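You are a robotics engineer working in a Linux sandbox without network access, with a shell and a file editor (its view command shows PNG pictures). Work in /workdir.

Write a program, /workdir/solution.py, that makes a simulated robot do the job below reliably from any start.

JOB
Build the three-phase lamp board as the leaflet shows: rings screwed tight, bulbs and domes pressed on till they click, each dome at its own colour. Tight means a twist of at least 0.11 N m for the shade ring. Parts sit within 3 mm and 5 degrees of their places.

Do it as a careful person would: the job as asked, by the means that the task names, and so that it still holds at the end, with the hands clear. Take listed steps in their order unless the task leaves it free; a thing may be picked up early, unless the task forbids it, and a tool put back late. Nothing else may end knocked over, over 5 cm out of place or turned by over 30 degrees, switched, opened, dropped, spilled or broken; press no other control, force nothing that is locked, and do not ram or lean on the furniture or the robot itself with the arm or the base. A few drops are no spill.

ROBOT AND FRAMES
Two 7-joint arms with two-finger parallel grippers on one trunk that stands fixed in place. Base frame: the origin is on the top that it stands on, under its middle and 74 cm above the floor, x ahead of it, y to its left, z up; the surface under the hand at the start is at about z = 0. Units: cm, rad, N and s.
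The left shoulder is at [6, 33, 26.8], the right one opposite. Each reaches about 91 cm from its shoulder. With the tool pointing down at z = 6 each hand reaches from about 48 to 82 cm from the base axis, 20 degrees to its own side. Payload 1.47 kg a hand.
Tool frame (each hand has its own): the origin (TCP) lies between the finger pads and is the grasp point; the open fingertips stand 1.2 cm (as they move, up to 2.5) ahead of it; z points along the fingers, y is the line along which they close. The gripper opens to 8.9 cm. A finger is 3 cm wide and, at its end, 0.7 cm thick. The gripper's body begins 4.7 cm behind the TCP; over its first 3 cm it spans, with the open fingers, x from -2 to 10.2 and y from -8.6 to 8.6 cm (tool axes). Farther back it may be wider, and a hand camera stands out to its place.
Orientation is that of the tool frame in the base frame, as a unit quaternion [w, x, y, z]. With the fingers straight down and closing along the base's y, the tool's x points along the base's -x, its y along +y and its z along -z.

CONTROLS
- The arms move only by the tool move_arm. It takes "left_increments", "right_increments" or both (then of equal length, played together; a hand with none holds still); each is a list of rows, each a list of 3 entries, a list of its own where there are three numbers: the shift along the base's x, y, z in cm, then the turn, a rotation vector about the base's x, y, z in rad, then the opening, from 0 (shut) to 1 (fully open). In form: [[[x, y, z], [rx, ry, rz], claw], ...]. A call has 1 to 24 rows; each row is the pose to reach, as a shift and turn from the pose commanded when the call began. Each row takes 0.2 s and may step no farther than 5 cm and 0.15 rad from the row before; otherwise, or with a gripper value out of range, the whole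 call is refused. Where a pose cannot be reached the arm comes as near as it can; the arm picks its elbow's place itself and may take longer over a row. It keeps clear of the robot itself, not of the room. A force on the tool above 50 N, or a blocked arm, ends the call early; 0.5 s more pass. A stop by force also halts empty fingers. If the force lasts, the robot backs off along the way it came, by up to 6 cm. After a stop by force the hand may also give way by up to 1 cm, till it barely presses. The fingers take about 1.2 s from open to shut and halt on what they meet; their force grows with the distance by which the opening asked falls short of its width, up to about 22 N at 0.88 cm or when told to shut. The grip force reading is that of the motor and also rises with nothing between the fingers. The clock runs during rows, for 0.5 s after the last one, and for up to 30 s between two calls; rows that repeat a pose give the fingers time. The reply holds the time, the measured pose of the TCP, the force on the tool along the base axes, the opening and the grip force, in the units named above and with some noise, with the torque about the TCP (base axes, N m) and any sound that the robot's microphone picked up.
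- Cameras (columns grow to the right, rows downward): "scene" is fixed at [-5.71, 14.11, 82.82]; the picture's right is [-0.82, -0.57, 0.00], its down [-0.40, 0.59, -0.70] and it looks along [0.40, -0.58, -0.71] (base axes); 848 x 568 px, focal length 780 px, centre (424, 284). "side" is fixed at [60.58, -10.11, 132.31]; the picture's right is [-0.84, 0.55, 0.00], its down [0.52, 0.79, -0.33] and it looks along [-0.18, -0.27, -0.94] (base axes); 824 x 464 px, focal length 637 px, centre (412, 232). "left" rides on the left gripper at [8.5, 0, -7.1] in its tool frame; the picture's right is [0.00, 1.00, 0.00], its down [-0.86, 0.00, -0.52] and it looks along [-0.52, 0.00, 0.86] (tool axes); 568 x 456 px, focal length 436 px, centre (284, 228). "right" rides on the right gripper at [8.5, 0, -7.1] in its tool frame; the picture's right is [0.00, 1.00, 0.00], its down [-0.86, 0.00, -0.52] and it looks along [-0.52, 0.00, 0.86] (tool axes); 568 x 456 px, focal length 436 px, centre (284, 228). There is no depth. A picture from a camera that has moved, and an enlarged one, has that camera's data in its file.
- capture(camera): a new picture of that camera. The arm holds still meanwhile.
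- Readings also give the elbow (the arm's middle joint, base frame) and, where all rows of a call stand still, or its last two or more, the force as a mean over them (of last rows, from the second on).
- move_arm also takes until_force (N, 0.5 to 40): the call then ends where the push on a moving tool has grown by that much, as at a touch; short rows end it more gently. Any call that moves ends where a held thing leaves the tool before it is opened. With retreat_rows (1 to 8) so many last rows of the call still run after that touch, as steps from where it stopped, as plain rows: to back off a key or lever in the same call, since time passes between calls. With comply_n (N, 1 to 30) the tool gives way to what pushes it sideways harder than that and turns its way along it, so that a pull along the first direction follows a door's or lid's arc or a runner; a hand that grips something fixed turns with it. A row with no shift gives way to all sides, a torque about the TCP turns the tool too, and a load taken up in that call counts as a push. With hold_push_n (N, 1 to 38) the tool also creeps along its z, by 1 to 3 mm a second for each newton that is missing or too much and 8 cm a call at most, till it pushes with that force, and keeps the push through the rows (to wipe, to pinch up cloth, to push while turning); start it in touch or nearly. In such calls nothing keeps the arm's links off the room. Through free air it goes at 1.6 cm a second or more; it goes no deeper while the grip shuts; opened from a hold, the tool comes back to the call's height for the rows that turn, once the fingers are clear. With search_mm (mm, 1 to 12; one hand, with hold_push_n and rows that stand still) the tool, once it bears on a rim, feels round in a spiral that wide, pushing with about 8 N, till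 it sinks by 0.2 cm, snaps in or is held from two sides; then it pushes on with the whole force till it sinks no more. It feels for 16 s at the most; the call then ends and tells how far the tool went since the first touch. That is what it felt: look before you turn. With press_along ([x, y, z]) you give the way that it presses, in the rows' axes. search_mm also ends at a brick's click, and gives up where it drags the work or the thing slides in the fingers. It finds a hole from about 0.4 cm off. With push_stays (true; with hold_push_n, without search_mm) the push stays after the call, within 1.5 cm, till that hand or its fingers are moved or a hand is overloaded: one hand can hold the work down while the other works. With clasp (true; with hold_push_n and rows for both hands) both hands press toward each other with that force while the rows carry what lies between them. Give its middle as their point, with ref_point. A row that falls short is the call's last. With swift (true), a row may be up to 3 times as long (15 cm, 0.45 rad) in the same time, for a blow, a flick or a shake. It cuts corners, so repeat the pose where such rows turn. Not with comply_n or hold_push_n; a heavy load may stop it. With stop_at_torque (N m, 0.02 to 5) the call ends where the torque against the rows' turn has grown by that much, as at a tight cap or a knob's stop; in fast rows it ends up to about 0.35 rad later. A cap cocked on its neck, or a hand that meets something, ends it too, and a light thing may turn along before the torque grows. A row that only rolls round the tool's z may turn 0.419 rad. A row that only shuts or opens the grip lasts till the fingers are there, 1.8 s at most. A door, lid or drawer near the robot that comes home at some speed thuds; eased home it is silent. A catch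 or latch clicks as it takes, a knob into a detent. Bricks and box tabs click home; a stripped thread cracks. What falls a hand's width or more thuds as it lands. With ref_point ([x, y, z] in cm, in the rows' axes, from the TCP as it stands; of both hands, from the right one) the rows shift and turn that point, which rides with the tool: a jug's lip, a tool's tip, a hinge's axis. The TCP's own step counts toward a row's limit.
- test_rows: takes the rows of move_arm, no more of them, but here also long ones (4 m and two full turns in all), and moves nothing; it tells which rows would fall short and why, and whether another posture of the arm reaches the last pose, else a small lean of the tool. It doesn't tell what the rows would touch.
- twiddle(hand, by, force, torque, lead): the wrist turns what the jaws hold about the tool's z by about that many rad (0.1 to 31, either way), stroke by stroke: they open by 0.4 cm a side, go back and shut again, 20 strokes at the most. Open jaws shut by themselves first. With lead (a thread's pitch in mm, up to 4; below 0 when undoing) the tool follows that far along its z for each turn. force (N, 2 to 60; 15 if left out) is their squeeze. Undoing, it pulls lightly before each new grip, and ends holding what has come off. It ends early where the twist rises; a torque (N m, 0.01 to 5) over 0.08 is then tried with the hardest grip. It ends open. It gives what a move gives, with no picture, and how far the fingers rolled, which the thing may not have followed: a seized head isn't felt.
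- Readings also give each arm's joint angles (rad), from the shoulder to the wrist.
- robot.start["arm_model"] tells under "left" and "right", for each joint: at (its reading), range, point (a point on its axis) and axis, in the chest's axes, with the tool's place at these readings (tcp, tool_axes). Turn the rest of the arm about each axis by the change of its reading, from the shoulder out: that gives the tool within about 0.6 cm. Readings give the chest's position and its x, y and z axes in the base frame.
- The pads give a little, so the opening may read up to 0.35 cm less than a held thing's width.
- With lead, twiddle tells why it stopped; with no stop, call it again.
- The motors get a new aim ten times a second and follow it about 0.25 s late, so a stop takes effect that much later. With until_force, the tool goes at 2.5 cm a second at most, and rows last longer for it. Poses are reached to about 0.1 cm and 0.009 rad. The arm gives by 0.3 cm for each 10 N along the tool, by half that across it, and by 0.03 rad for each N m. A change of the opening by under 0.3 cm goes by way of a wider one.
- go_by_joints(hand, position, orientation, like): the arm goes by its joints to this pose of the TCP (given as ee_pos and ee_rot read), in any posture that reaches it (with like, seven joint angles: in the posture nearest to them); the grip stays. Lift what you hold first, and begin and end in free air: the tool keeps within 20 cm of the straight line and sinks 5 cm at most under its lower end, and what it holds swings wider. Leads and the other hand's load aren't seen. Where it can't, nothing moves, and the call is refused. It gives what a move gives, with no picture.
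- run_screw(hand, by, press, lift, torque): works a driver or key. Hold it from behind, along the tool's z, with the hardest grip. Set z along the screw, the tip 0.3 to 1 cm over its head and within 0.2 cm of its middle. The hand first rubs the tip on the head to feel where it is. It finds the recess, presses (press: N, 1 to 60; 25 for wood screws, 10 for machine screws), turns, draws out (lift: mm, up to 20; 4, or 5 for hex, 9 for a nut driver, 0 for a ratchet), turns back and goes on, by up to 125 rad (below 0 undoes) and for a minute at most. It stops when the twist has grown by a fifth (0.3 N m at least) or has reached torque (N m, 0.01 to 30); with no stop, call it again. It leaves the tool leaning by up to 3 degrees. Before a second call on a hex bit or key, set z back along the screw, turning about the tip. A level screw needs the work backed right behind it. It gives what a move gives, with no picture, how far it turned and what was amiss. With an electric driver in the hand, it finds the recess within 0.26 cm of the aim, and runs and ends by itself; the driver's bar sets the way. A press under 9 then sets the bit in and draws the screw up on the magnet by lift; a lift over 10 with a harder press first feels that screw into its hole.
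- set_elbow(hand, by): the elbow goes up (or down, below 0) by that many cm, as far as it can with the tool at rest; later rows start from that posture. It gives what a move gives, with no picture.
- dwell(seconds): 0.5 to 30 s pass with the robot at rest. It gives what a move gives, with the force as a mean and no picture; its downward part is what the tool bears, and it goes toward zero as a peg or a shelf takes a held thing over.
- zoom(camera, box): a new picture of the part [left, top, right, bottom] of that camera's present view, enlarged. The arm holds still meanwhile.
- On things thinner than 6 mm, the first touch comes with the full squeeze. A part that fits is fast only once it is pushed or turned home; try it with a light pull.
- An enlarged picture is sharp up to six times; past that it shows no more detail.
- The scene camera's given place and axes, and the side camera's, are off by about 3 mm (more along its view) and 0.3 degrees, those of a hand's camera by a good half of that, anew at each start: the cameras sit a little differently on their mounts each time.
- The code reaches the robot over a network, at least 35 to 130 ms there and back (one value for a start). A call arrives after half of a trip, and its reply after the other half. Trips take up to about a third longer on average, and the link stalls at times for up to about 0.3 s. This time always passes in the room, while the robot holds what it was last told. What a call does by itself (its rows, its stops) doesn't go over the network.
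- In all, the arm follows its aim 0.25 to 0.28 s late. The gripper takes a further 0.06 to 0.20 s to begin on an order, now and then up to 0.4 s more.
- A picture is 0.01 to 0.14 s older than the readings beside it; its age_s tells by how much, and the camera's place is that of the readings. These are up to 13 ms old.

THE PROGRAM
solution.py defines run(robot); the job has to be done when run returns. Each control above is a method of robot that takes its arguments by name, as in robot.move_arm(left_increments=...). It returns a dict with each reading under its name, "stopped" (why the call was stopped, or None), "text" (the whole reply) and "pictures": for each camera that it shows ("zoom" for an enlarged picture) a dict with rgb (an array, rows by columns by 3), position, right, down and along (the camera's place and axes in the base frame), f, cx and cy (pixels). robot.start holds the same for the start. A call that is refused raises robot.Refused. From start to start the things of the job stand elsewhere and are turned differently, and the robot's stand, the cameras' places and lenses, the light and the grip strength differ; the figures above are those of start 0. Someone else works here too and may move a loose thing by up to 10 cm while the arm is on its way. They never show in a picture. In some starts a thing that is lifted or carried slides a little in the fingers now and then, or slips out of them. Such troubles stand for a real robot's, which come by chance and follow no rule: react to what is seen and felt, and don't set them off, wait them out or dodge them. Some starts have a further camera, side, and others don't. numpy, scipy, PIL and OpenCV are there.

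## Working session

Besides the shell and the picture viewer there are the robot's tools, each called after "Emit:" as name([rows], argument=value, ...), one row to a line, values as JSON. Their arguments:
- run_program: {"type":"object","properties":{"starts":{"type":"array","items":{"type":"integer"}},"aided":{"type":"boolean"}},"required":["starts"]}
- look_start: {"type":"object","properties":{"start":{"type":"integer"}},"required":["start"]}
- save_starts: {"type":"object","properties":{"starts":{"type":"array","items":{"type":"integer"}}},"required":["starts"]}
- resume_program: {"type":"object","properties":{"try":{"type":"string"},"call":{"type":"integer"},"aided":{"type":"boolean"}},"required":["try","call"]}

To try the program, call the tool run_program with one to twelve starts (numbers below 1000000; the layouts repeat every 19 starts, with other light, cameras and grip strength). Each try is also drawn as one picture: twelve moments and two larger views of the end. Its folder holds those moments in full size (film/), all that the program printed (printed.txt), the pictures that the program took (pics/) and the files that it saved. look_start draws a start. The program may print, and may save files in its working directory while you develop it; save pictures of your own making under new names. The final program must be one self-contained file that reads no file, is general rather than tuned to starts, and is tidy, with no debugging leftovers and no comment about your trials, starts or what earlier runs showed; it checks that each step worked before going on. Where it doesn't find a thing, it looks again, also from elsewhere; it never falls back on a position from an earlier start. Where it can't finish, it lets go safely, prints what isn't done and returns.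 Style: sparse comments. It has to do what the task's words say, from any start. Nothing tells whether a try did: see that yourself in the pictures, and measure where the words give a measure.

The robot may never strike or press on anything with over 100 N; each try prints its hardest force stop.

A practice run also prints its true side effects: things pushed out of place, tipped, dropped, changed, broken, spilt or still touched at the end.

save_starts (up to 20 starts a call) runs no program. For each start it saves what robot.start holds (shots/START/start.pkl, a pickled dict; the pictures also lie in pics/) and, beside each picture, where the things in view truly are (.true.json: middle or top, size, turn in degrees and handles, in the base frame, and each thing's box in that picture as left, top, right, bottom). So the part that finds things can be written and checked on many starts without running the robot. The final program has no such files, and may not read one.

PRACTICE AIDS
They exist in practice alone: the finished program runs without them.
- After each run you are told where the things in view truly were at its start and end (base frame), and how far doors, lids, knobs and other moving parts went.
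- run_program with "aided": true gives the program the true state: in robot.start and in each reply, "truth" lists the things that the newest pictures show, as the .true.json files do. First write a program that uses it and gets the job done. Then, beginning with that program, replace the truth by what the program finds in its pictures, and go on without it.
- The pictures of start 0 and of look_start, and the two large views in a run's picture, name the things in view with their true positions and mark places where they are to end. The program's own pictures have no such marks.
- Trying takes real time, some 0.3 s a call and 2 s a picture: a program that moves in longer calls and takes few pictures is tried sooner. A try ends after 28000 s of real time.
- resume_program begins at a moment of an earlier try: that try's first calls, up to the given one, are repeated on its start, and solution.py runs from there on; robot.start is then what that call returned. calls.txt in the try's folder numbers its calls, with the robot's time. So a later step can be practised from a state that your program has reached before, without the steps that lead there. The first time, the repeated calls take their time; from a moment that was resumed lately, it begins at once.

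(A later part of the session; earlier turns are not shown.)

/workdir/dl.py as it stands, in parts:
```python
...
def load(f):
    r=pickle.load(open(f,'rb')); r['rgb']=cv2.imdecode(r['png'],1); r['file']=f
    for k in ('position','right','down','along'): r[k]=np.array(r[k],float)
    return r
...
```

Emit:
run_program(starts=[11,16,17,22,34,55,19,75,52,26,31,48], aided=true)

```text
start 11: the program ran to its end; ended at 896 s after 578 calls; force stops 0; side effects: none; picture: runs/032_start11/film.png
truly, at the start (base frame, cm): lamp board middle [31.4, -19.5, 3.5], turned -90.0 degrees; front plate middle [20.6, -15.5, 1.4], turned -95.0 degrees; guard bow middle [30.9, -38.1, 6.6], turned -2.0 degrees; shade ring middle [18.1, 1.6, 0.6], turned -165.0 degrees; push-in bulb middle [29.4, -4.8, 2.3], turned -156.0 degrees; red lamp dome middle [26.5, 6.1, 2.9], turned 120.0 degrees; shade ring middle [36.4, 1.4, 0.6], turned -163.0 degrees; push-in bulb middle [42.8, -17.7, 2.7], turned -92.0 degrees; yellow lamp dome middle [48.2, 11.2, 2.9], turned 82.0 degrees; shade ring middle [42.9, -2.3, 0.6], turned -10.0 degrees; push-in bulb middle [41.0, -28.8, 2.3], turned 8.0 degrees; blue lamp dome middle [9.2, -1.0, 2.9], turned 41.0 degrees; lamp board leaflet middle [57.2, -15.0, 13.3], turned -90.0 degrees; fan regulator middle [40.0, 24.3, 2.0], turned -90.0 degrees; fuse holder middle [30.5, 17.0, 0.9], turned -87.0 degrees; clip-in socket middle [30.5, 24.3, 0.8], turned -93.0 degrees
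truly, at the end (base frame, cm): lamp board middle [32.0, -19.2, 3.5], turned -90.0 degrees; front plate middle [32.1, -19.2, 4.2], turned -90.0 degrees; guard bow middle [32.0, -19.2, 7.7], turned 90.0 degrees; shade ring middle [32.0, -25.2, 5.0], turned -178.0 degrees; push-in bulb middle [32.0, -13.2, 8.0], turned -155.0 degrees; red lamp dome middle [32.0, -13.2, 8.6], turned 90.0 degrees; shade ring middle [32.0, -13.2, 5.0], turned 173.0 degrees; push-in bulb middle [32.0, -19.2, 8.0], turned -92.0 degrees; yellow lamp dome middle [32.0, -19.2, 8.6], turned 52.0 degrees; shade ring middle [32.0, -19.2, 5.0], turned -36.0 degrees; push-in bulb middle [32.0, -25.2, 8.0], turned 23.0 degrees; blue lamp dome middle [32.0, -25.2, 8.6], turned 117.0 degrees
Trouble: the next plate is not in sight
The lamp board is built.

start 16: the program ran to its end; ended at 825 s after 566 calls; force stops 0; side effects: none; picture: runs/032_start16/film.png
truly, at the start (base frame, cm): lamp board middle [30.3, -12.1, 3.5], turned -92.0 degrees; front plate middle [19.8, -12.8, 1.4], turned -90.0 degrees; guard bow middle [28.0, -31.9, 6.6], turned -11.0 degrees; shade ring middle [4.7, -10.9, 0.6], turned -120.0 degrees; push-in bulb middle [40.7, -3.1, 2.3], turned 15.0 degrees; red lamp dome middle [31.1, 14.9, 2.9], turned -175.0 degrees; shade ring middle [28.0, 4.7, 0.6], turned -29.0 degrees; push-in bulb middle [40.1, -15.7, 2.7], turned -83.0 degrees; yellow lamp dome middle [38.5, 13.9, 2.9], turned 28.0 degrees; shade ring middle [39.8, 2.9, 0.6], turned 159.0 degrees; push-in bulb middle [40.8, -21.2, 2.7], turned -83.0 degrees; blue lamp dome middle [9.0, 8.9, 2.9], turned -144.0 degrees; lamp board leaflet middle [56.3, -6.9, 13.3], turned -88.0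 degrees; bulb block middle [40.1, -15.7, 0.7], turned -83.0 degrees; guard stand middle [28.0, -31.9, 1.8], turned -11.0 degrees; fan regulator middle [40.0, 29.3, 2.0], turned -90.0 degrees
truly, at the end (base frame, cm): lamp board middle [30.5, -12.0, 3.5], turned -93.0 degrees; front plate middle [30.6, -12.0, 4.2], turned -93.0 degrees; guard bow middle [30.4, -11.9, 7.7], turned 87.0 degrees; shade ring middle [30.2, -18.0, 5.0], turned -59.0 degrees; push-in bulb middle [30.8, -6.0, 8.0], turned -2.0 degrees; red lamp dome middle [30.8, -6.0, 8.6], turned 152.0 degrees; shade ring middle [30.8, -6.0, 5.0], turned -41.0 degrees; push-in bulb middle [30.5, -12.0, 8.0], turned -78.0 degrees; yellow lamp dome middle [30.5, -12.0, 8.6], turned 42.0 degrees; shade ring middle [30.5, -12.0, 5.0], turned 134.0 degrees; push-in bulb middle [30.2, -18.0, 8.0], turned -102.0 degrees; blue lamp dome middle [30.2, -18.0, 8.6], turned 109.0 degrees; 6 A stock carton lid middle [5.0, -61.3, 47.2], turned to -0.0 degrees (shut 0.0, open 170.0)
truly, parts that move: 6 A stock carton lid turns from 0 (shut) to 170 (open) degrees: -0 at the start, -0 to -0 on the way, -0 at the end
The lamp board is built.

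start 17: the program ran to its end; ended at 846 s after 577 calls; force stops 0; side effects: none; picture: runs/032_start17/film.png
truly, at the start (base frame, cm): lamp board middle [34.7, -21.6, 3.5], turned -89.0 degrees; front plate middle [23.2, -22.5, 1.4], turned -92.0 degrees; guard bow middle [29.7, -40.8, 6.6], turned 5.0 degrees; shade ring middle [16.6, -3.3, 0.6], turned 106.0 degrees; push-in bulb middle [37.0, -6.2, 2.3], turned 178.0 degrees; red lamp dome middle [33.1, 4.8, 2.9], turned -97.0 degrees; shade ring middle [31.2, -1.9, 0.6], turned 57.0 degrees; push-in bulb middle [42.2, -7.0, 2.3], turned 101.0 degrees; yellow lamp dome middle [51.2, 7.1, 2.9], turned 74.0 degrees; shade ring middle [39.3, 2.6, 0.6], turned -161.0 degrees; push-in bulb middle [47.0, -32.4, 2.3], turned 53.0 degrees; blue lamp dome middle [23.6, -4.0, 2.9], turned 56.0 degrees; guard stand middle [29.7, -40.8, 1.8], turned 5.0 degrees; bulb block middle [46.5, -19.5, 0.7], turned -90.0 degrees; fuse holder middle [35.5, 17.0, 0.9], turned -87.0 degrees; lamp board leaflet middle [63.5, -18.5, 13.3], turned -89.0 degrees
truly, at the end (base frame, cm): lamp board middle [35.1, -21.9, 3.5], turned -92.0 degrees; front plate middle [35.2, -21.9, 4.2], turned -92.0 degrees; guard bow middle [35.1, -21.9, 7.7], turned -92.0 degrees; shade ring middle [34.8, -27.9, 5.0], turned 135.0 degrees; push-in bulb middle [35.3, -15.9, 8.0], turned 176.0 degrees; red lamp dome middle [35.3, -15.9, 8.6], turned -115.0 degrees; shade ring middle [35.3, -15.9, 5.0], turned 43.0 degrees; push-in bulb middle [34.8, -27.9, 8.0], turned 69.0 degrees; yellow lamp dome middle [35.1, -21.9, 8.6], turned 42.0 degrees; shade ring middle [35.1, -21.9, 5.0], turned 171.0 degrees; push-in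 bulb middle [35.1, -21.9, 8.0], turned 51.0 degrees; blue lamp dome middle [34.8, -27.9, 8.6], turned 54.0 degrees; 6 A stock carton lid middle [10.0, -66.3, 47.2], turned to -0.0 degrees (shut 0.0, open 170.0); stock carton middle [10.0, -67.0, 44.0], turned -180.0 degrees
truly, parts that move: 6 A stock carton lid turns from 0 (shut) to 170 (open) degrees: -0 at the start, -0 to -0 on the way, -0 at the end
The lamp board is built.

start 22: the program ran to its end; ended at 809 s after 568 calls; force stops 0; side effects: none; picture: runs/032_start22/film.png
truly, at the start (base frame, cm): lamp board middle [35.1, -22.0, 3.5], turned -94.0 degrees; front plate middle [19.7, -18.5, 1.4], turned -87.0 degrees; guard bow middle [34.2, -40.5, 6.6], turned -10.0 degrees; shade ring middle [12.5, -7.6, 0.6], turned -9.0 degrees; push-in bulb middle [50.7, -12.7, 2.3], turned -117.0 degrees; red lamp dome middle [40.2, 8.6, 2.9], turned 128.0 degrees; shade ring middle [28.1, -1.8, 0.6], turned 53.0 degrees; push-in bulb middle [50.5, -18.1, 2.3], turned -95.0 degrees; yellow lamp dome middle [55.0, 8.1, 2.9], turned -153.0 degrees; shade ring middle [46.1, 1.2, 0.6], turned -117.0 degrees; push-in bulb middle [43.2, -22.2, 2.3], turned 180.0 degrees; blue lamp dome middle [22.3, 5.1, 2.9], turned -99.0 degrees; guard stand middle [34.2, -40.5, 1.8], turned -10.0 degrees; lamp board leaflet middle [63.4, -19.5, 13.3], turned -90.0 degrees; bulb block middle [45.6, -17.3, 0.7], turned -85.0 degrees; fuse holder middle [35.5, 17.0, 0.9], turned -87.0 degrees
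truly, at the end (base frame, cm): lamp board middle [36.1, -22.1, 3.5], turned -92.0 degrees; front plate middle [36.2, -22.2, 4.2], turned -92.0 degrees; guard bow middle [36.1, -22.2, 7.7], turned 88.0 degrees; shade ring middle [35.9, -28.1, 5.0], turned -10.0 degrees; push-in bulb middle [35.9, -28.1, 8.0], turned -134.0 degrees; red lamp dome middle [36.3, -16.1, 8.6], turned 110.0 degrees; shade ring middle [36.3, -16.1, 5.0], turned 33.0 degrees; push-in bulb middle [36.1, -22.1, 8.0], turned -110.0 degrees; yellow lamp dome middle [36.1, -22.1, 8.6], turned -169.0 degrees; shade ring middle [36.1, -22.1, 5.0], turned -147.0 degrees; push-in bulb middle [36.3, -16.1, 8.0], turned 178.0 degrees; blue lamp dome middle [35.9, -28.1, 8.6], turned -146.0 degrees; 6 A stock carton lid middle [10.0, -66.3, 47.2], turned to -0.0 degrees (shut 0.0, open 170.0); stock carton middle [10.0, -67.0, 44.0], turned -180.0 degrees
truly, parts that move: 6 A stock carton lid turns from 0 (shut) to 170 (open) degrees: -0 at the start, -0 to -0 on the way, -0 at the end
The lamp board is built.

start 34: the program ran to its end; ended at 797 s after 559 calls; force stops 2, the hardest at 50 N; side effects: none; picture: runs/032_start34/film.png
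truly, at the start (base frame, cm): lamp board middle [34.7, -30.6, 3.5], turned -90.0 degrees; front plate middle [19.4, -31.3, 1.4], turned -78.0 degrees; guard bow middle [24.6, -49.1, 6.6], turned -2.0 degrees; shade ring middle [7.0, -17.3, 0.6], turned 92.0 degrees; push-in bulb middle [43.3, -15.1, 2.3], turned 67.0 degrees; red lamp dome middle [35.1, -1.8, 2.9], turned -125.0 degrees; shade ring middle [23.5, -9.8, 0.6], turned -86.0 degrees; push-in bulb middle [48.1, -35.0, 2.7], turned -92.0 degrees; yellow lamp dome middle [44.2, 2.0, 2.9], turned -81.0 degrees; shade ring middle [36.5, -12.3, 0.6], turned 71.0 degrees; push-in bulb middle [42.9, -40.5, 2.3], turned 58.0 degrees; blue lamp dome middle [26.4, 0.7, 2.9], turned 99.0 degrees; stock carton middle [10.0, -77.0, 44.0], turned -180.0 degrees; 6 A stock carton lid middle [10.0, -76.3, 47.2], turned to -0.0 degrees (shut 0.0, open 170.0); fuse holder middle [35.5, 7.0, 0.9], turned -87.0 degrees; fan regulator middle [45.0, 14.3, 2.0], turned -90.0 degrees
truly, at the end (base frame, cm): lamp board middle [35.3, -31.1, 3.5], turned -92.0 degrees; front plate middle [35.3, -31.0, 4.2], turned -91.0 degrees; guard bow middle [35.3, -31.1, 7.7], turned 88.0 degrees; shade ring middle [35.1, -37.1, 5.0], turned 47.0 degrees; push-in bulb middle [35.5, -25.1, 8.0], turned 73.0 degrees; red lamp dome middle [35.5, -25.1, 8.6], turned -141.0 degrees; shade ring middle [35.3, -31.1, 5.0], turned -176.0 degrees; push-in bulb middle [35.1, -37.1, 8.0], turned -92.0 degrees; yellow lamp dome middle [35.3, -31.1, 8.6], turned -172.0 degrees; shade ring middle [35.5, -25.1, 5.0], turned 42.0 degrees; push-in bulb middle [35.3, -31.1, 8.0], turned 86.0 degrees; blue lamp dome middle [35.1, -37.1, 8.6], turned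 -7.0 degrees
truly, parts that move: 6 A stock carton lid turns from 0 (shut) to 170 (open) degrees: -0 at the start, -0 to -0 on the way, -0 at the end
Trouble: stopped (right hand): the force on the tool passed its limit at 50 N (the readings are from after the stop); the commanded pose is now the measured one
Trouble: stopped (right hand): the force on the tool passed its limit at 50 N (the readings are from after the stop); the commanded pose is now the measured one
Trouble: the next plate is not in sight
The lamp board is built.

start 55: the program ran to its end; ended at 121 s after 130 calls; force stops 0; side effects: none; picture: runs/032_start55/film.png
truly, at the start (base frame, cm): lamp board middle [34.7, -21.6, 3.5], turned -89.0 degrees; front plate middle [23.2, -22.5, 1.4], turned -92.0 degrees; guard bow middle [29.7, -40.8, 6.6], turned 5.0 degrees; shade ring middle [16.6, -3.3, 0.6], turned 106.0 degrees; push-in bulb middle [37.0, -6.2, 2.3], turned 178.0 degrees; red lamp dome middle [33.1, 4.8, 2.9], turned -97.0 degrees; shade ring middle [31.2, -1.9, 0.6], turned 57.0 degrees; push-in bulb middle [42.2, -7.0, 2.3], turned 101.0 degrees; yellow lamp dome middle [51.2, 7.1, 2.9], turned 74.0 degrees; shade ring middle [39.3, 2.6, 0.6], turned -161.0 degrees; push-in bulb middle [47.0, -32.4, 2.3], turned 53.0 degrees; blue lamp dome middle [23.6, -4.0, 2.9], turned 56.0 degrees; stock carton middle [10.0, -67.0, 44.0], turned -180.0 degrees; 6 A stock carton lid middle [10.0, -66.3, 47.2], turned to -0.0 degrees (shut 0.0, open 170.0); lamp board leaflet middle [63.5, -18.5, 13.3], turned -89.0 degrees; bulb block middle [46.5, -19.5, 0.7], turned -90.0 degrees
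truly, at the end (base frame, cm): lamp board middle [34.7, -21.6, 3.5], turned -89.0 degrees; front plate middle [23.2, -22.5, 1.4], turned -92.0 degrees; guard bow middle [29.7, -40.8, 6.6], turned 5.0 degrees; shade ring middle [16.6, -3.3, 0.6], turned 106.0 degrees; push-in bulb middle [37.0, -6.2, 2.3], turned 178.0 degrees; red lamp dome middle [33.1, 4.8, 2.9], turned -97.0 degrees; shade ring middle [31.2, -1.9, 0.6], turned 57.0 degrees; push-in bulb middle [42.2, -7.0, 2.3], turned 101.0 degrees; yellow lamp dome middle [51.2, 7.1, 2.9], turned 74.0 degrees; shade ring middle [39.3, 2.6, 0.6], turned -161.0 degrees; push-in bulb middle [47.0, -32.4, 2.3], turned 53.0 degrees; blue lamp dome middle [23.6, -4.0, 2.9], turned 56.0 degrees; 6 A stock carton lid middle [10.0, -66.3, 47.2], turned to -0.0 degrees (shut 0.0, open 170.0); stock carton middle [10.0, -67.0, 44.0], turned -180.0 degrees; 10 A stock carton lid middle [-16.0, -66.3, 47.2], turned to -0.0 degrees (shut 0.0, open 170.0); stock carton middle [-16.0, -67.0, 44.0], turned -178.0 degrees
truly, parts that move: 6 A stock carton lid turns from 0 (shut) to 170 (open) degrees: -0 at the start, -0 to -0 on the way, -0 at the end; 10 A stock carton lid turns from 0 (shut) to 170 (open) degrees: -0 at the start, -0 to -0 on the way, -0 at the end
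Trouble: no free way there
Trouble: stopped (right hand): the arm was blocked; the commanded pose is now the measured one
Trouble: no free way there
Trouble: no free way there
Trouble: no free way there
Trouble: no free way there
Trouble: no free way there
Trouble: no free way there
Trouble: the right arm cannot get out of the way
Trouble: the right arm cannot get out of the way
Trouble: the right arm cannot get out of the way
Trouble: the right arm cannot get out of the way
Trouble: the right arm cannot get out of the way
Trouble: the right arm cannot get out of the way
Trouble: the right arm cannot get out of the way
Trouble: the right arm cannot get out of the way
Not done: fit the plate at +0 cm along the board
Not done: fit the ring at -6 cm along the board
Not done: tighten the ring at -6 cm along the board
Not done: fit the ring at +0 cm along the board
Not done: tighten the ring at +0 cm along the board
Not done: fit the ring at +6 cm along the board
Not done: tighten the ring at +6 cm along the board
Not done: fit the bulb at -6 cm along the board
Not done: fit the bulb at +0 cm along the board
Not done: fit the bulb at +6 cm along the board
Not done: fit the dome at -6 cm along the board
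Not done: fit the dome at +0 cm along the board
Not done: fit the dome at +6 cm along the board
Not done: fit the bow at +0 cm along the board

start 19: the program ran to its end; ended at 775 s after 497 calls; force stops 0; side effects: none; picture: runs/032_start19/film.png
truly, at the start (base frame, cm): lamp board middle [37.2, -51.3, 3.5], turned -86.0 degrees; front plate middle [19.2, -50.3, 1.4], turned -57.0 degrees; guard bow middle [29.4, -69.2, 6.6], turned 9.0 degrees; shade ring middle [19.1, -33.3, 0.6], turned -42.0 degrees; push-in bulb middle [47.8, -39.8, 2.3], turned -165.0 degrees; red lamp dome middle [42.0, -26.4, 2.9], turned 138.0 degrees; shade ring middle [31.6, -34.4, 0.6], turned -69.0 degrees; push-in bulb middle [49.5, -48.5, 2.3], turned -38.0 degrees; yellow lamp dome middle [48.0, -20.8, 2.9], turned 88.0 degrees; shade ring middle [48.7, -34.0, 0.6], turned 84.0 degrees; push-in bulb middle [46.5, -55.0, 2.7], turned -90.0 degrees; blue lamp dome middle [30.8, -26.3, 2.9], turned -155.0 degrees; fan regulator middle [45.0, -5.7, 2.0], turned -90.0 degrees; clip-in socket middle [35.5, -5.7, 0.8], turned -93.0 degrees; fuse holder middle [35.5, -13.0, 0.9], turned -87.0 degrees; stock carton middle [10.0, -97.0, 44.0], turned -180.0 degrees
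truly, at the end (base frame, cm): lamp board middle [37.1, -51.0, 3.5], turned -86.0 degrees; front plate middle [37.1, -51.0, 4.2], turned 94.0 degrees; guard bow middle [37.0, -51.0, 7.7], turned 94.0 degrees; shade ring middle [37.5, -57.0, 5.0], turned 156.0 degrees; push-in bulb middle [36.7, -45.0, 8.0], turned -177.0 degrees; red lamp dome middle [36.7, -45.0, 8.6], turned 111.0 degrees; shade ring middle [36.7, -45.0, 5.0], turned -106.0 degrees; push-in bulb middle [37.5, -57.0, 8.0], turned -50.0 degrees; yellow lamp dome middle [37.1, -51.0, 8.6], turned 48.0 degrees; shade ring middle [37.1, -51.0, 5.0], turned 45.0 degrees; push-in bulb middle [37.1, -51.0, 8.0], turned -87.0 degrees; blue lamp dome middle [37.5, -57.0, 8.6], turned 164.0 degrees
The lamp board is built.

start 75: the program ran to its end; ended at 857 s after 610 calls; force stops 0; side effects: none; picture: runs/032_start75/film.png
truly, at the start (base frame, cm): lamp board middle [36.8, -19.6, 3.5], turned -95.0 degrees; front plate middle [20.4, -18.9, 1.4], turned -101.0 degrees; guard bow middle [30.1, -38.0, 6.6], turned -9.0 degrees; shade ring middle [21.8, 6.1, 0.6], turned -146.0 degrees; push-in bulb middle [40.1, -3.2, 2.3], turned 106.0 degrees; red lamp dome middle [36.1, 4.5, 2.9], turned 146.0 degrees; shade ring middle [28.8, 0.3, 0.6], turned -74.0 degrees; push-in bulb middle [48.5, -22.0, 2.7], turned -88.0 degrees; yellow lamp dome middle [47.7, 2.8, 2.9], turned -176.0 degrees; shade ring middle [48.9, -7.4, 0.6], turned -79.0 degrees; push-in bulb middle [48.6, -27.5, 2.7], turned -88.0 degrees; blue lamp dome middle [13.2, 8.6, 2.9], turned -64.0 degrees; lamp board leaflet middle [62.6, -21.0, 13.3], turned -90.0 degrees; bulb block middle [48.5, -22.0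, 0.7], turned -88.0 degrees; guard stand middle [30.1, -38.0, 1.8], turned -9.0 degrees; fuse holder middle [35.5, 17.0, 0.9], turned -87.0 degrees
truly, at the end (base frame, cm): lamp board middle [37.0, -19.2, 3.5], turned -99.0 degrees; front plate middle [36.9, -19.2, 4.2], turned -98.0 degrees; guard bow middle [37.0, -19.2, 7.7], turned 81.0 degrees; shade ring middle [36.1, -25.2, 5.0], turned 56.0 degrees; push-in bulb middle [37.9, -13.3, 8.0], turned 98.0 degrees; red lamp dome middle [37.9, -13.3, 8.6], turned 123.0 degrees; shade ring middle [37.0, -19.2, 5.0], turned -96.0 degrees; push-in bulb middle [37.0, -19.2, 8.0], turned -83.0 degrees; yellow lamp dome middle [37.0, -19.2, 8.6], turned -141.0 degrees; shade ring middle [37.9, -13.3, 5.0], turned -115.0 degrees; push-in bulb middle [36.1, -25.2, 8.0], turned -67.0 degrees; blue lamp dome middle [36.1, -25.2, 8.6], turned -86.0 degrees
The lamp board is built.

start 52: the program ran to its end; ended at 871 s after 536 calls; force stops 0; side effects: none; picture: runs/032_start52/film.png
truly, at the start (base frame, cm): lamp board middle [29.9, -12.3, 3.5], turned -85.0 degrees; front plate middle [14.5, -15.4, 1.4], turned -104.0 degrees; guard bow middle [28.9, -34.3, 6.6], turned -14.0 degrees; shade ring middle [19.2, 6.3, 0.6], turned 45.0 degrees; push-in bulb middle [41.5, -9.0, 2.7], turned -90.0 degrees; red lamp dome middle [35.2, 7.7, 2.9], turned -119.0 degrees; shade ring middle [28.3, 6.3, 0.6], turned 93.0 degrees; push-in bulb middle [45.2, -20.0, 2.3], turned 174.0 degrees; yellow lamp dome middle [43.8, 11.3, 2.9], turned -130.0 degrees; shade ring middle [43.8, -1.0, 0.6], turned 115.0 degrees; push-in bulb middle [44.3, -26.7, 2.3], turned -55.0 degrees; blue lamp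 dome middle [23.9, 15.7, 2.9], turned 23.0 degrees; lamp board leaflet middle [58.4, -14.5, 13.3], turned -91.0 degrees; bulb block middle [41.5, -14.5, 0.7], turned -90.0 degrees; guard stand middle [28.9, -34.3, 1.8], turned -14.0 degrees; fuse holder middle [30.5, 22.0, 0.9], turned -87.0 degrees
truly, at the end (base frame, cm): lamp board middle [30.2, -13.0, 3.5], turned -85.0 degrees; front plate middle [30.3, -13.0, 4.2], turned -85.0 degrees; guard bow middle [30.4, -12.9, 7.7], turned -85.0 degrees; shade ring middle [30.8, -18.9, 5.0], turned 22.0 degrees; push-in bulb middle [29.7, -7.0, 8.0], turned -99.0 degrees; red lamp dome middle [29.7, -7.0, 8.6], turned -144.0 degrees; shade ring middle [29.7, -7.0, 5.0], turned 70.0 degrees; push-in bulb middle [30.2, -13.0, 8.0], turned 165.0 degrees; yellow lamp dome middle [30.2, -13.0, 8.6], turned -80.0 degrees; shade ring middle [30.2, -13.0, 5.0], turned 81.0 degrees; push-in bulb middle [30.8, -18.9, 8.0], turned -169.0 degrees; blue lamp dome middle [30.8, -18.9, 8.6], turned 14.0 degrees; 6 A stock carton lid middle [5.0, -61.3, 47.2], turned to -0.0 degrees (shut 0.0, open 170.0); stock carton middle [5.0, -62.0, 44.0], turned -180.0 degrees
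truly, parts that move: 6 A stock carton lid turns from 0 (shut) to 170 (open) degrees: -0 at the start, -0 to -0 on the way, -0 at the end
The lamp board is built.

start 26: the program ran to its end; ended at 783 s after 546 calls; force stops 0; side effects: none; picture: runs/032_start26/film.png
truly, at the start (base frame, cm): lamp board middle [35.4, -19.2, 3.5], turned -89.0 degrees; front plate middle [24.4, -18.1, 1.4], turned -88.0 degrees; guard bow middle [36.9, -40.6, 6.6], turned 8.0 degrees; shade ring middle [16.3, -9.3, 0.6], turned 131.0 degrees; push-in bulb middle [44.8, -9.3, 2.3], turned -34.0 degrees; red lamp dome middle [33.4, 11.2, 2.9], turned 39.0 degrees; shade ring middle [21.1, 2.0, 0.6], turned -9.0 degrees; push-in bulb middle [43.5, -14.6, 2.3], turned 172.0 degrees; yellow lamp dome middle [47.2, -1.8, 2.9], turned -38.0 degrees; shade ring middle [34.0, 3.8, 0.6], turned -122.0 degrees; push-in bulb middle [44.3, -32.4, 2.3], turned 1.0 degrees; blue lamp dome middle [9.7, -1.3, 2.9], turned -100.0 degrees; guard stand middle [36.9, -40.6, 1.8], turned 8.0 degrees; bulb block middle [46.5, -19.5, 0.7], turned -90.0 degrees; lamp board leaflet middle [63.4, -19.5, 13.3], turned -90.0 degrees; fuse holder middle [35.5, 17.0, 0.9], turned -87.0 degrees
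truly, at the end (base frame, cm): lamp board middle [35.4, -19.5, 3.5], turned -90.0 degrees; front plate middle [35.4, -19.6, 4.2], turned -90.0 degrees; guard bow middle [35.4, -19.5, 7.7], turned 90.0 degrees; shade ring middle [35.4, -19.5, 5.0], turned 133.0 degrees; push-in bulb middle [35.4, -19.5, 8.0], turned -49.0 degrees; red lamp dome middle [35.4, -13.5, 8.6], turned 10.0 degrees; shade ring middle [35.4, -25.5, 5.0], turned -38.0 degrees; push-in bulb middle [35.4, -13.5, 8.0], turned 172.0 degrees; yellow lamp dome middle [35.4, -19.5, 8.6], turned -10.0 degrees; shade ring middle [35.4, -13.5, 5.0], turned -147.0 degrees; push-in bulb middle [35.4, -25.5, 8.0], turned 91.0 degrees; blue lamp dome middle [35.4, -25.5, 8.6], turned -26.0 degrees; 6 A stock carton lid middle [10.0, -66.3, 47.2], turned to -0.0 degrees (shut 0.0, open 170.0)
truly, parts that move: 6 A stock carton lid turns from 0 (shut) to 170 (open) degrees: -0 at the start, -0 to -0 on the way, -0 at the end
The lamp board is built.

start 31: the program ran to its end; ended at 799 s after 549 calls; force stops 0; side effects: none; picture: runs/032_start31/film.png
truly, at the start (base frame, cm): lamp board middle [34.6, -18.4, 3.5], turned -88.0 degrees; front plate middle [20.8, -16.8, 1.4], turned -105.0 degrees; guard bow middle [35.7, -37.5, 6.6], turned -7.0 degrees; shade ring middle [22.3, 2.9, 0.6], turned 116.0 degrees; push-in bulb middle [44.7, -5.4, 2.3], turned 64.0 degrees; red lamp dome middle [47.9, 2.7, 2.9], turned 81.0 degrees; shade ring middle [30.4, -0.6, 0.6], turned 87.0 degrees; push-in bulb middle [44.1, -27.7, 2.3], turned 111.0 degrees; yellow lamp dome middle [47.4, 12.8, 2.9], turned 136.0 degrees; shade ring middle [41.2, 0.2, 0.6], turned -90.0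 degrees; push-in bulb middle [48.7, -29.5, 2.3], turned -29.0 degrees; blue lamp dome middle [32.1, 7.7, 2.9], turned 55.0 degrees; bulb block middle [46.4, -20.8, 0.7], turned -85.0 degrees; lamp board leaflet middle [63.0, -21.9, 13.3], turned -92.0 degrees; guard stand middle [35.7, -37.5, 1.8], turned -7.0 degrees; fuse holder middle [35.5, 17.0, 0.9], turned -87.0 degrees
truly, at the end (base frame, cm): lamp board middle [35.2, -18.1, 3.5], turned -90.0 degrees; front plate middle [35.2, -18.1, 4.2], turned -90.0 degrees; guard bow middle [35.0, -18.1, 7.7], turned 90.0 degrees; shade ring middle [35.1, -24.1, 5.0], turned 100.0 degrees; push-in bulb middle [35.2, -12.1, 8.0], turned 48.0 degrees; red lamp dome middle [35.2, -12.1, 8.6], turned 82.0 degrees; shade ring middle [35.2, -12.1, 5.0], turned 75.0 degrees; push-in bulb middle [35.2, -18.1, 8.0], turned 126.0 degrees; yellow lamp dome middle [35.2, -18.1, 8.6], turned 120.0 degrees; shade ring middle [35.2, -18.1, 5.0], turned -117.0 degrees; push-in bulb middle [35.1, -24.1, 8.0], turned 0.0 degrees; blue lamp dome middle [35.1, -24.1, 8.6], turned 10.0 degrees
The lamp board is built.

start 48: the program ran to its end; ended at 874 s after 590 calls; force stops 0; side effects: none; picture: runs/032_start48/film.png
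truly, at the start (base frame, cm): lamp board middle [35.7, -18.7, 3.5], turned -98.0 degrees; front plate middle [23.7, -18.8, 1.4], turned -94.0 degrees; guard bow middle [25.9, -38.1, 6.6], turned -16.0 degrees; shade ring middle [22.2, 0.9, 0.6], turned -81.0 degrees; push-in bulb middle [49.5, -11.3, 2.3], turned -74.0 degrees; red lamp dome middle [25.2, 11.3, 2.9], turned 150.0 degrees; shade ring middle [31.0, -2.9, 0.6], turned -91.0 degrees; push-in bulb middle [50.1, -19.3, 2.3], turned -7.0 degrees; yellow lamp dome middle [45.7, 8.5, 2.9], turned 55.0 degrees; shade ring middle [46.4, -3.2, 0.6], turned 148.0 degrees; push-in bulb middle [49.4, -25.4, 2.3], turned -66.0 degrees; blue lamp dome middle [29.5, 5.3, 2.9], turned 18.0 degrees; fuse holder middle [35.5, 17.0, 0.9], turned -87.0 degrees; neon indicator middle [26.0, 17.0, 1.1], turned -94.0 degrees; fan regulator middle [45.0, 24.3, 2.0], turned -90.0 degrees; clip-in socket middle [35.5, 24.3, 0.8], turned -93.0 degrees
truly, at the end (base frame, cm): lamp board middle [35.5, -19.3, 3.5], turned -96.0 degrees; front plate middle [35.6, -19.2, 4.2], turned -96.0 degrees; guard bow middle [35.4, -19.3, 7.7], turned 84.0 degrees; shade ring middle [34.8, -25.2, 5.0], turned -87.0 degrees; push-in bulb middle [36.2, -13.3, 8.0], turned -80.0 degrees; red lamp dome middle [36.2, -13.3, 8.6], turned 114.0 degrees; shade ring middle [36.2, -13.3, 5.0], turned -94.0 degrees; push-in bulb middle [35.5, -19.3, 8.0], turned -6.0 degrees; yellow lamp dome middle [35.5, -19.3, 8.6], turned 34.0 degrees; shade ring middle [35.5, -19.3, 5.0], turned 114.0 degrees; push-in bulb middle [34.8, -25.2, 8.0], turned -41.0 degrees; blue lamp dome middle [34.8, -25.2, 8.6], turned -24.0 degrees
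Trouble: stopped in row 6 (left hand): the held thing left the tool; the commanded pose is now the measured one
Trouble: the ring is not seen in the fingers
The lamp board is built.
```

```bash
cd /workdir && grep -H -E "TROUBLE|FAILED|MISSING|BIGERR|refused|posture|thud|NoWay|EXCEPTION" runs/032_*/log.txt | grep -v start55 | cut -c10-260; head -12 runs/032_start34/log.txt | cut -c1-330; head -24 runs/032_start55/log.txt | cut -c1-300
```

```text
start11/log.txt:[25 48s]   stock MISSING  plate 1
start11/log.txt:[25 48s]   stock stand [ 30.94 -37.35   0.  ] yaw 177.8 tilt 0.0 | err [ 0.04  0.75 -0.  ] yaw -2.0 tilt 0 BIGERR
start11/log.txt:[25 48s] TROUBLE the next plate is not in sight
start16/log.txt:[25 47s]   stock stand [ 28.15 -31.34   0.  ] yaw 168.9 tilt 0.0 | err [0.15 0.56 0.  ] yaw -11.0 tilt 0 BIGERR
start16/log.txt:[25 47s]   stock bulb [40.72 -3.07  0.4 ] yaw 0.0 tilt 0.0 | err [0.02 0.03 0.43] yaw 15.0 tilt 0 BIGERR
start16/log.txt:[157 261s]   confirm [0.01 1.   1.   0.17] [0. 0. 0.] ring [39.8   2.91  0.  ] yaw 0.0 tilt 0.0 | err [ 6.5  -0.39  0.  ] yaw 158.0 tilt 1 BIGERR
start16/log.txt:[161 266s]   refine FAILED [0.01 1.   1.   0.38] ring [39.8   2.91  0.  ] yaw 0.0 tilt 0.0 | err [ 8.6  -0.59  0.  ] yaw 161.0 tilt 0 BIGERR
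start16/log.txt:[317 546s]   refine [0.96 1.   1.   0.05] bulb [40.68 -3.22  0.4 ] yaw 0.0 tilt 0.0 | err [-0.02 -0.12  0.43] yaw 15.0 tilt 0 BIGERR
start16/log.txt:[320 549s]   confirm [0.83 0.82 1.   0.04] [-0.  0.  0.] bulb [40.68 -3.22  0.4 ] yaw 0.0 tilt 0.0 | err [-0.02 -0.12  0.43] yaw 15.0 tilt 0 BIGERR
start16/log.txt:[509 783s]   hold False 0.85 0.31 [-0.02  0.03  0.07] [-0.    0.01 -0.11] bow [ 30.57 -11.92  13.07] yaw 87.4 tilt 0.1 | err [-0.53  0.09  0.02] yaw 87.0 tilt 5 BIGERR
start17/log.txt:[24 40s]   stock bulb [ 46.97 -32.25   0.4 ] yaw 0.0 tilt 0.0 | err [-0.03  0.15  0.43] yaw 53.0 tilt 0 BIGERR
start17/log.txt:[24 40s]   stock bulb [42.17 -6.83  0.4 ] yaw 0.0 tilt 0.0 | err [-0.03  0.17  0.43] yaw 101.0 tilt 0 BIGERR
start17/log.txt:[366 602s]   refine [0.89 1.   1.   0.05] bulb [ 46.99 -32.44   0.4 ] yaw 0.0 tilt 0.0 | err [-0.01 -0.04  0.43] yaw 53.0 tilt 0 BIGERR
start17/log.txt:[369 605s]   confirm [0.86 0.77 1.   0.04] [-0.01 -0.03  0.  ] bulb [ 46.98 -32.48   0.4 ] yaw 0.0 tilt 0.0 | err [-0.02 -0.08  0.43] yaw 53.0 tilt 0 BIGERR
start17/log.txt:[393 633s]   refine [0.88 1.   1.   0.05] bulb [42.2  -7.12  0.4 ] yaw 0.0 tilt 0.0 | err [-0.   -0.12  0.43] yaw 101.0 tilt 0 BIGERR
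start17/log.txt:[396 636s]   confirm [0.72 0.82 0.5  0.04] [-0.01 -0.16  0.  ] bulb [42.18 -7.29  0.4 ] yaw 0.0 tilt 0.0 | err [-0.02 -0.29  0.43] yaw 101.0 tilt 0 BIGERR
start22/log.txt:[27 43s]   stock stand [ 34.53 -40.49   0.  ] yaw 170.1 tilt 0.0 | err [0.33 0.01 0.  ] yaw -10.0 tilt 0 BIGERR
start26/log.txt:[27 48s]   stock stand [ 36.77 -39.86   0.  ] yaw 8.1 tilt 0.0 | err [-0.13  0.74 -0.  ] yaw 8.0 tilt 0 BIGERR
start26/log.txt:[27 48s]   stock bulb [ 44.28 -32.38   0.4 ] yaw 0.0 tilt 0.0 | err [-0.02  0.02  0.43] yaw 1.0 tilt 0 BIGERR
start26/log.txt:[27 48s]   stock bulb [44.61 -9.21  0.4 ] yaw 0.0 tilt 0.0 | err [-0.19  0.09  0.43] yaw -34.0 tilt 0 BIGERR
start26/log.txt:[55 90s]   confirm [0.02 1.   1.   0.13] [0. 0. 0.] ring [33.94  3.84  0.  ] yaw 0.0 tilt 0.0 | err [-5.66 -3.36  0.  ] yaw -124.0 tilt 0 BIGERR
start26/log.txt:[59 94s]   refine FAILED [0.02 1.   1.   0.3 ] ring [33.94  3.84  0.  ] yaw 0.0 tilt 0.0 | err [-5.66 -3.36  0.  ] yaw -124.0 tilt 0 BIGERR
start26/log.txt:[339 551s]   refine [0.93 1.   1.   0.05] bulb [44.6  -9.47  0.4 ] yaw 0.0 tilt 0.0 | err [-0.2  -0.17  0.43] yaw -34.0 tilt 0 BIGERR
start26/log.txt:[341 553s]   confirm [0.97 0.82 0.88 0.03] [0.01 0.01 0.  ] bulb [44.6  -9.46  0.4 ] yaw 0.0 tilt 0.0 | err [-0.2  -0.16  0.43] yaw -34.0 tilt 0 BIGERR
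start26/log.txt:[367 583s]   refine [0.85 1.   1.   0.05] bulb [ 44.37 -32.5    0.4 ] yaw 0.0 tilt 0.0 | err [ 0.07 -0.1   0.43] yaw 1.0 tilt 0 BIGERR
start26/log.txt:[369 584s]   confirm [0.95 0.78 1.   0.04] [-0.    0.01  0.  ] bulb [ 44.37 -32.48   0.4 ] yaw 0.0 tilt 0.0 | err [ 0.07 -0.08  0.43] yaw 1.0 tilt 0 BIGERR
start31/log.txt:[32 55s]   stock bulb [ 48.61 -29.39   0.4 ] yaw 0.0 tilt 0.0 | err [-0.09  0.11  0.43] yaw -29.0 tilt 0 BIGERR
start31/log.txt:[32 55s]   stock bulb [ 44.07 -27.54   0.4 ] yaw 0.0 tilt 0.0 | err [-0.03  0.16  0.43] yaw 111.0 tilt 0 BIGERR
start31/log.txt:[338 554s]   refine [0.92 1.   1.   0.05] bulb [ 44.33 -27.62   0.4 ] yaw 0.0 tilt 0.0 | err [0.23 0.08 0.43] yaw 111.0 tilt 0 BIGERR
start31/log.txt:[341 557s]   confirm [0.66 0.82 0.91 0.04] [0.11 0.03 0.  ] bulb [ 44.43 -27.58   0.4 ] yaw 0.0 tilt 0.0 | err [0.33 0.12 0.43] yaw 111.0 tilt 0 BIGERR
start31/log.txt:[366 584s]   refine [0.95 1.   1.   0.05] bulb [ 48.84 -29.35   0.4 ] yaw 0.0 tilt 0.0 | err [0.14 0.15 0.43] yaw -29.0 tilt 0 BIGERR
start31/log.txt:[368 586s]   confirm [0.8  0.82 0.78 0.04] [0.06 0.12 0.  ] bulb [ 48.9  -29.23   0.4 ] yaw 0.0 tilt 0.0 | err [0.2  0.27 0.43] yaw -29.0 tilt 0 BIGERR
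start34/log.txt:[13 14s] TROUBLE stopped (right hand): the force on the tool passed its limit at 50 N (the readings are from after the stop); the commanded pose is now the measured one
start34/log.txt:[14 17s] TROUBLE stopped (right hand): the force on the tool passed its limit at 50 N (the readings are from after the stop); the commanded pose is now the measured one
start34/log.txt:[58 80s]   stock MISSING  plate 1
start34/log.txt:[58 80s]   stock bulb [ 42.75 -40.47   0.4 ] yaw 0.0 tilt 0.0 | err [-0.15  0.03  0.43] yaw 58.0 tilt 0 BIGERR
start34/log.txt:[58 80s] TROUBLE the next plate is not in sight
start34/log.txt:[72 103s]   stock bulb [ 43.16 -15.01   0.4 ] yaw 0.0 tilt 0.0 | err [-0.14  0.09  0.43] yaw 67.0 tilt 0 BIGERR
start34/log.txt:[72 103s]   stock ring [  7.2  -16.84   0.  ] yaw 0.0 tilt 0.0 | err [0.2  0.46 0.  ] yaw 92.0 tilt 0 BIGERR
start34/log.txt:[325 540s]   refine [0.74 1.   1.   0.06] bulb [ 43.38 -15.21   0.4 ] yaw 0.0 tilt 0.0 | err [ 0.08 -0.11  0.43] yaw 67.0 tilt 0 BIGERR
start34/log.txt:[327 542s]   confirm [0.69 0.82 0.94 0.04] [ 0.17 -0.09  0.  ] bulb [ 43.55 -15.3    0.4 ] yaw 0.0 tilt 0.0 | err [ 0.25 -0.2   0.43] yaw 67.0 tilt 0 BIGERR
start48/log.txt:[26 42s]   stock bulb [ 49.22 -25.34   0.4 ] yaw 0.0 tilt 0.0 | err [-0.18  0.06  0.43] yaw -66.0 tilt 0 BIGERR
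start48/log.txt:[54 90s] TROUBLE stopped in row 6 (left hand): the held thing left the tool; the commanded pose is now the measured one
start48/log.txt:[71 113s]   stock bulb [ 49.21 -25.32   0.4 ] yaw 0.0 tilt 0.0 | err [-0.19  0.08  0.43] yaw -66.0 tilt 0 BIGERR
start48/log.txt:[189 308s]   hold False 0.22 0.8 [-0.01 -0.02 -0.06] [-0. -0.  0.] ring [ 35.84 -18.84  13.29] yaw -98.2 tilt 0.3 | err [0.24 0.26 0.09] yaw 125.0 tilt 1 BIGERR
start48/log.txt:[189 308s] TROUBLE the ring is not seen in the fingers
start48/log.txt:[399 662s]   refine [0.85 1.   1.   0.05] bulb [ 49.5  -25.23   0.4 ] yaw 0.0 tilt 0.0 | err [0.1  0.17 0.43] yaw -66.0 tilt 0 BIGERR
start48/log.txt:[401 664s]   confirm [0.68 0.81 0.84 0.04] [ 0.   -0.02  0.  ] bulb [ 49.5  -25.25   0.4 ] yaw 0.0 tilt 0.0 | err [0.1  0.15 0.43] yaw -66.0 tilt 0 BIGERR
start52/log.txt:[29 54s]   stock stand [ 28.96 -33.79   0.  ] yaw 165.3 tilt 0.0 | err [ 0.06  0.51 -0.  ] yaw -14.0 tilt 0 BIGERR
start52/log.txt:[57 102s]   board FAILED [0.98 0.11 1.   0.75] board [ 29.84 -12.39   0.  ] yaw -84.5 tilt 0.0 | err [-0.06 -0.09 -0.  ] yaw -85.0 tilt 0
start52/log.txt:[61 109s]   board FAILED [1.   0.12 1.   0.5 ] board [ 29.81 -12.36   0.  ] yaw -84.5 tilt 0.0 | err [-0.09 -0.06 -0.  ] yaw -85.0 tilt 0
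start75/log.txt:[30 46s]   stock stand [ 30.27 -37.38   0.  ] yaw 171.2 tilt 0.0 | err [ 0.17  0.62 -0.  ] yaw -9.0 tilt 0 BIGERR
[0 0s] STEP explore ()
[13 14s]        go_by_joints {'stopped': 'stopped (right hand): the force on the tool passed its limit at 50 N (the readings are from after the stop); the commanded pose is now the measured one', 'stopped (right hand)': 'the force on the tool passed its limit at 50 N (the readings are from after the stop); the commanded pose is 
[13 14s] TROUBLE stopped (right hand): the force on the tool passed its limit at 50 N (the readings are from after the stop); the commanded pose is now the measured one
[13 14s] STEP explore ()
[14 17s]        go_by_joints {'stopped': 'stopped (right hand): the force on the tool passed its limit at 50 N (the readings are from after the stop); the commanded pose is now the measured one', 'stopped (right hand)': 'the force on the tool passed its limit at 50 N (the readings are from after the stop); the commanded pose is 
[14 17s] TROUBLE stopped (right hand): the force on the tool passed its limit at 50 N (the readings are from after the stop); the commanded pose is now the measured one
[14 17s] STEP explore ()
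[29 32s]   room -56.5 71.05 [[-51.0, -3.0, 52.0], [-52.2, -50.8, 63.0], [-51.5, -49.5, 60.8], [-50.2, -48.2, 60.3], [-49.0, -47.2, 55.0], [-48.0, -46.2, 52.3], [13.0, 23.5, 52.6], [22.8, 52.8, 44.0], [52.0, 54.5, 49.6], [53.8, 70.2, 44.0]]
[46 55s]   room -56.75 71.3 [[-51.8, -3.0, 52.3], [-52.2, -50.5, 62.8], [-51.2, -49.5, 60.8], [-50.2, -47.8, 60.0], [-48.5, -47.0, 54.3], [13.0, 14.0, 63.6], [13.2, 23.5, 52.3], [22.8, 52.8, 44.0], [52.0, 54.5, 49.6], [53.8, 70.2, 44.0]]
[58 80s]   calibrated right 4 [-0.08  0.05  0.04] [-0.22  0.04  0.08] 0.97 board [ 34.69 -30.63   0.  ] yaw -90.2 tilt 0.0 | err [-0.01 -0.03 -0.  ] yaw -90.0 tilt 0
[58 80s]   labels {-6.0: 'red', 0.0: 'yellow', 6.0: 'blue'}
[58 80s]   stock MISSING  plate 1
[0 0s] STEP explore ()
[22 23s]    refused right [-2.06  0.31  0.44  1.21  1.21  2.86  1.16] it found no way there; nothing moved
[22 23s]    refused right [-2.16  0.31  0.44  1.22  1.24  2.95  1.18] it found no way there; nothing moved
[22 23s]    refused right [-2.23  0.26  0.42  1.28  1.22  3.01  1.21] it found no way there; nothing moved
[22 23s]    refused right [-2.26  0.2   0.42  1.35  1.22  3.    1.21] it found no way there; nothing moved
[22 23s]    refused right [-2.3   0.14  0.4   1.42  1.22  3.    1.23] it found no way there; nothing moved
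[22 23s]    refused right [-2.35  0.07  0.35  1.5   1.25  3.01  1.26] it found no way there; nothing moved
[22 23s]    refused right [-2.39 -0.02  0.33  1.58  1.23  3.    1.27] it found no way there; nothing moved
[22 23s]    refused right [-2.41 -0.07  0.29  1.66  1.16  3.    1.31] it found no way there; nothing moved
[22 23s]    refused right [-2.44 -0.14  0.22  1.73  1.17  2.99  1.33] it found no way there; nothing moved
[22 23s]    refused right [-2.46 -0.2   0.13  1.79  1.17  3.    1.32] it found no way there; nothing moved
[22 23s]    refused right [-2.48 -0.24  0.03  1.82  1.14  3.    1.29] it found no way there; nothing moved
[22 23s]    refused right [-2.49 -0.31 -0.06  1.89  1.12  3.    1.32] it found no way there; nothing moved
[22 23s]    refused right [-2.53 -0.38 -0.13  1.93  1.08  3.    1.33] it found no way there; nothing moved
[22 23s]    refused right [-2.53 -0.48 -0.2   1.91  1.06  3.01  1.33] it found no way there; nothing moved
[22 23s]    refused right [-2.54 -0.57 -0.28  1.9   1.04  3.    1.38] it found no way there; nothing moved
[22 23s]   room -47.0 72.8 [[-45.0, -11.2, 53.8], [-44.2, -41.2, 62.6], [-42.0, -40.2, 56.3], [-13.5, 3.0, 53.6], [2.2, 3.2, 58.8], [2.5, 3.5, 61.8], [21.0, 23.0, 60.3], [22.2, 23.2, 59.0], [22.5, 30.0, 51.0], [29.2, 31.2, 50.6], [30.5, 64.5, 44.0], [63.8, 66.8, 52.3], [66.0, 67.2, 54.8], [66.5, 68.
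[26 32s] TROUBLE no free way there
[26 32s] STEP explore ()
[27 44s]    refused right [-2.17  0.29  0.43  1.23  1.24  2.94  1.09] it found no way there; nothing moved
[27 44s]    refused right [-2.23  0.26  0.42  1.28  1.28  3.    1.08] it found no way there; nothing moved
[27 44s]    refused right [-2.25  0.18  0.39  1.37  1.29  3.    1.09] it found no way there; nothing moved
[27 44s]    refused right [-2.3   0.11  0.39  1.46  1.25  3.    1.09] it found no way there; nothing moved
[27 44s]    refused right [-2.33  0.06  0.3   1.51  1.23  3.01  1.06] it found no way there; nothing moved
```

View /workdir/runs/032_start34/film.png

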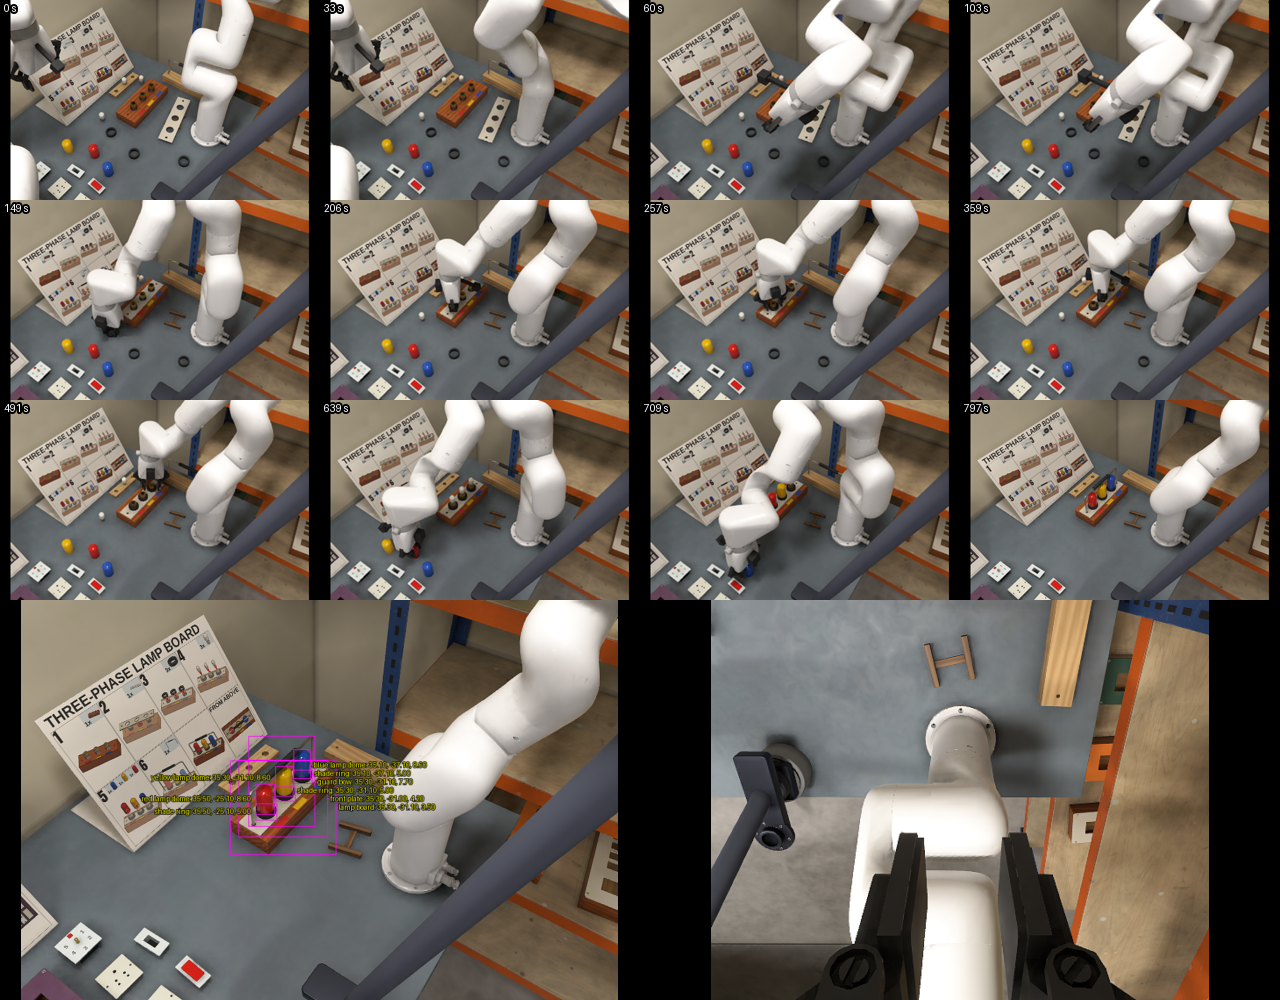

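```bash
cd /workdir && head -16 runs/032_start34/calls.txt | cut -c1-260; sed -n 18,30p runs/032_start55/calls.txt | cut -c1-260; sed -n 2p runs/032_start34/log.txt | cut -c330-900; grep -n blocked runs/032_start55/log.txt | cut -c1-500; python3 -c "
import pickle;s=pickle.load(open('shots/34/start.pkl','rb'));print(s['arm_model']['right']['range'], s['right_joint angles']);s=pickle.load(open('shots/55/start.pkl','rb'));print(s['right_joint angles'])"
```

```text
1 3.4 s go_by_joints
2 4.2 s go_by_joints
3 5.1 s go_by_joints
4 5.9 s go_by_joints
5 6.8 s go_by_joints
6 7.6 s go_by_joints
7 8.5 s go_by_joints
8 9.4 s go_by_joints
9 10.2 s go_by_joints
10 11.1 s go_by_joints
11 11.9 s go_by_joints
12 12.8 s go_by_joints
13 14.0 s go_by_joints
14 16.9 s go_by_joints
15 19.5 s go_by_joints
16 20.4 s go_by_joints
18 19.5 s go_by_joints
19 20.4 s go_by_joints
20 21.3 s go_by_joints
21 22.4 s go_by_joints
22 23.4 s go_by_joints
23 26.2 s move_arm
24 28.0 s go_by_joints
25 29.8 s go_by_joints
26 31.6 s go_by_joints
27 44.3 s go_by_joints
28 47.2 s go_by_joints
29 54.0 s go_by_joints
 now the measured one'}
34:[29 54s]        go_by_joints {'stopped': 'stopped (right hand): the arm was blocked; the commanded pose is now the measured one', 'stopped (right hand)': 'the arm was blocked; the commanded pose is now the measured one'}
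35:[29 54s] TROUBLE stopped (right hand): the arm was blocked; the commanded pose is now the measured one
[[-3.05433, 3.05433], [-2.02458, 2.05949], [-3.05433, 3.05433], [-0.05236, 3.15905], [-3.05433, 3.05433], [-1.65806, 3.10669], [-3.05433, 3.05433]] [-1.477, 0.281, 0.312, 1.038, -0.087, 1.833, 1.943]
[-1.215, 0.187, 0.215, 1.304, -0.04, 1.653, 2.135]
```

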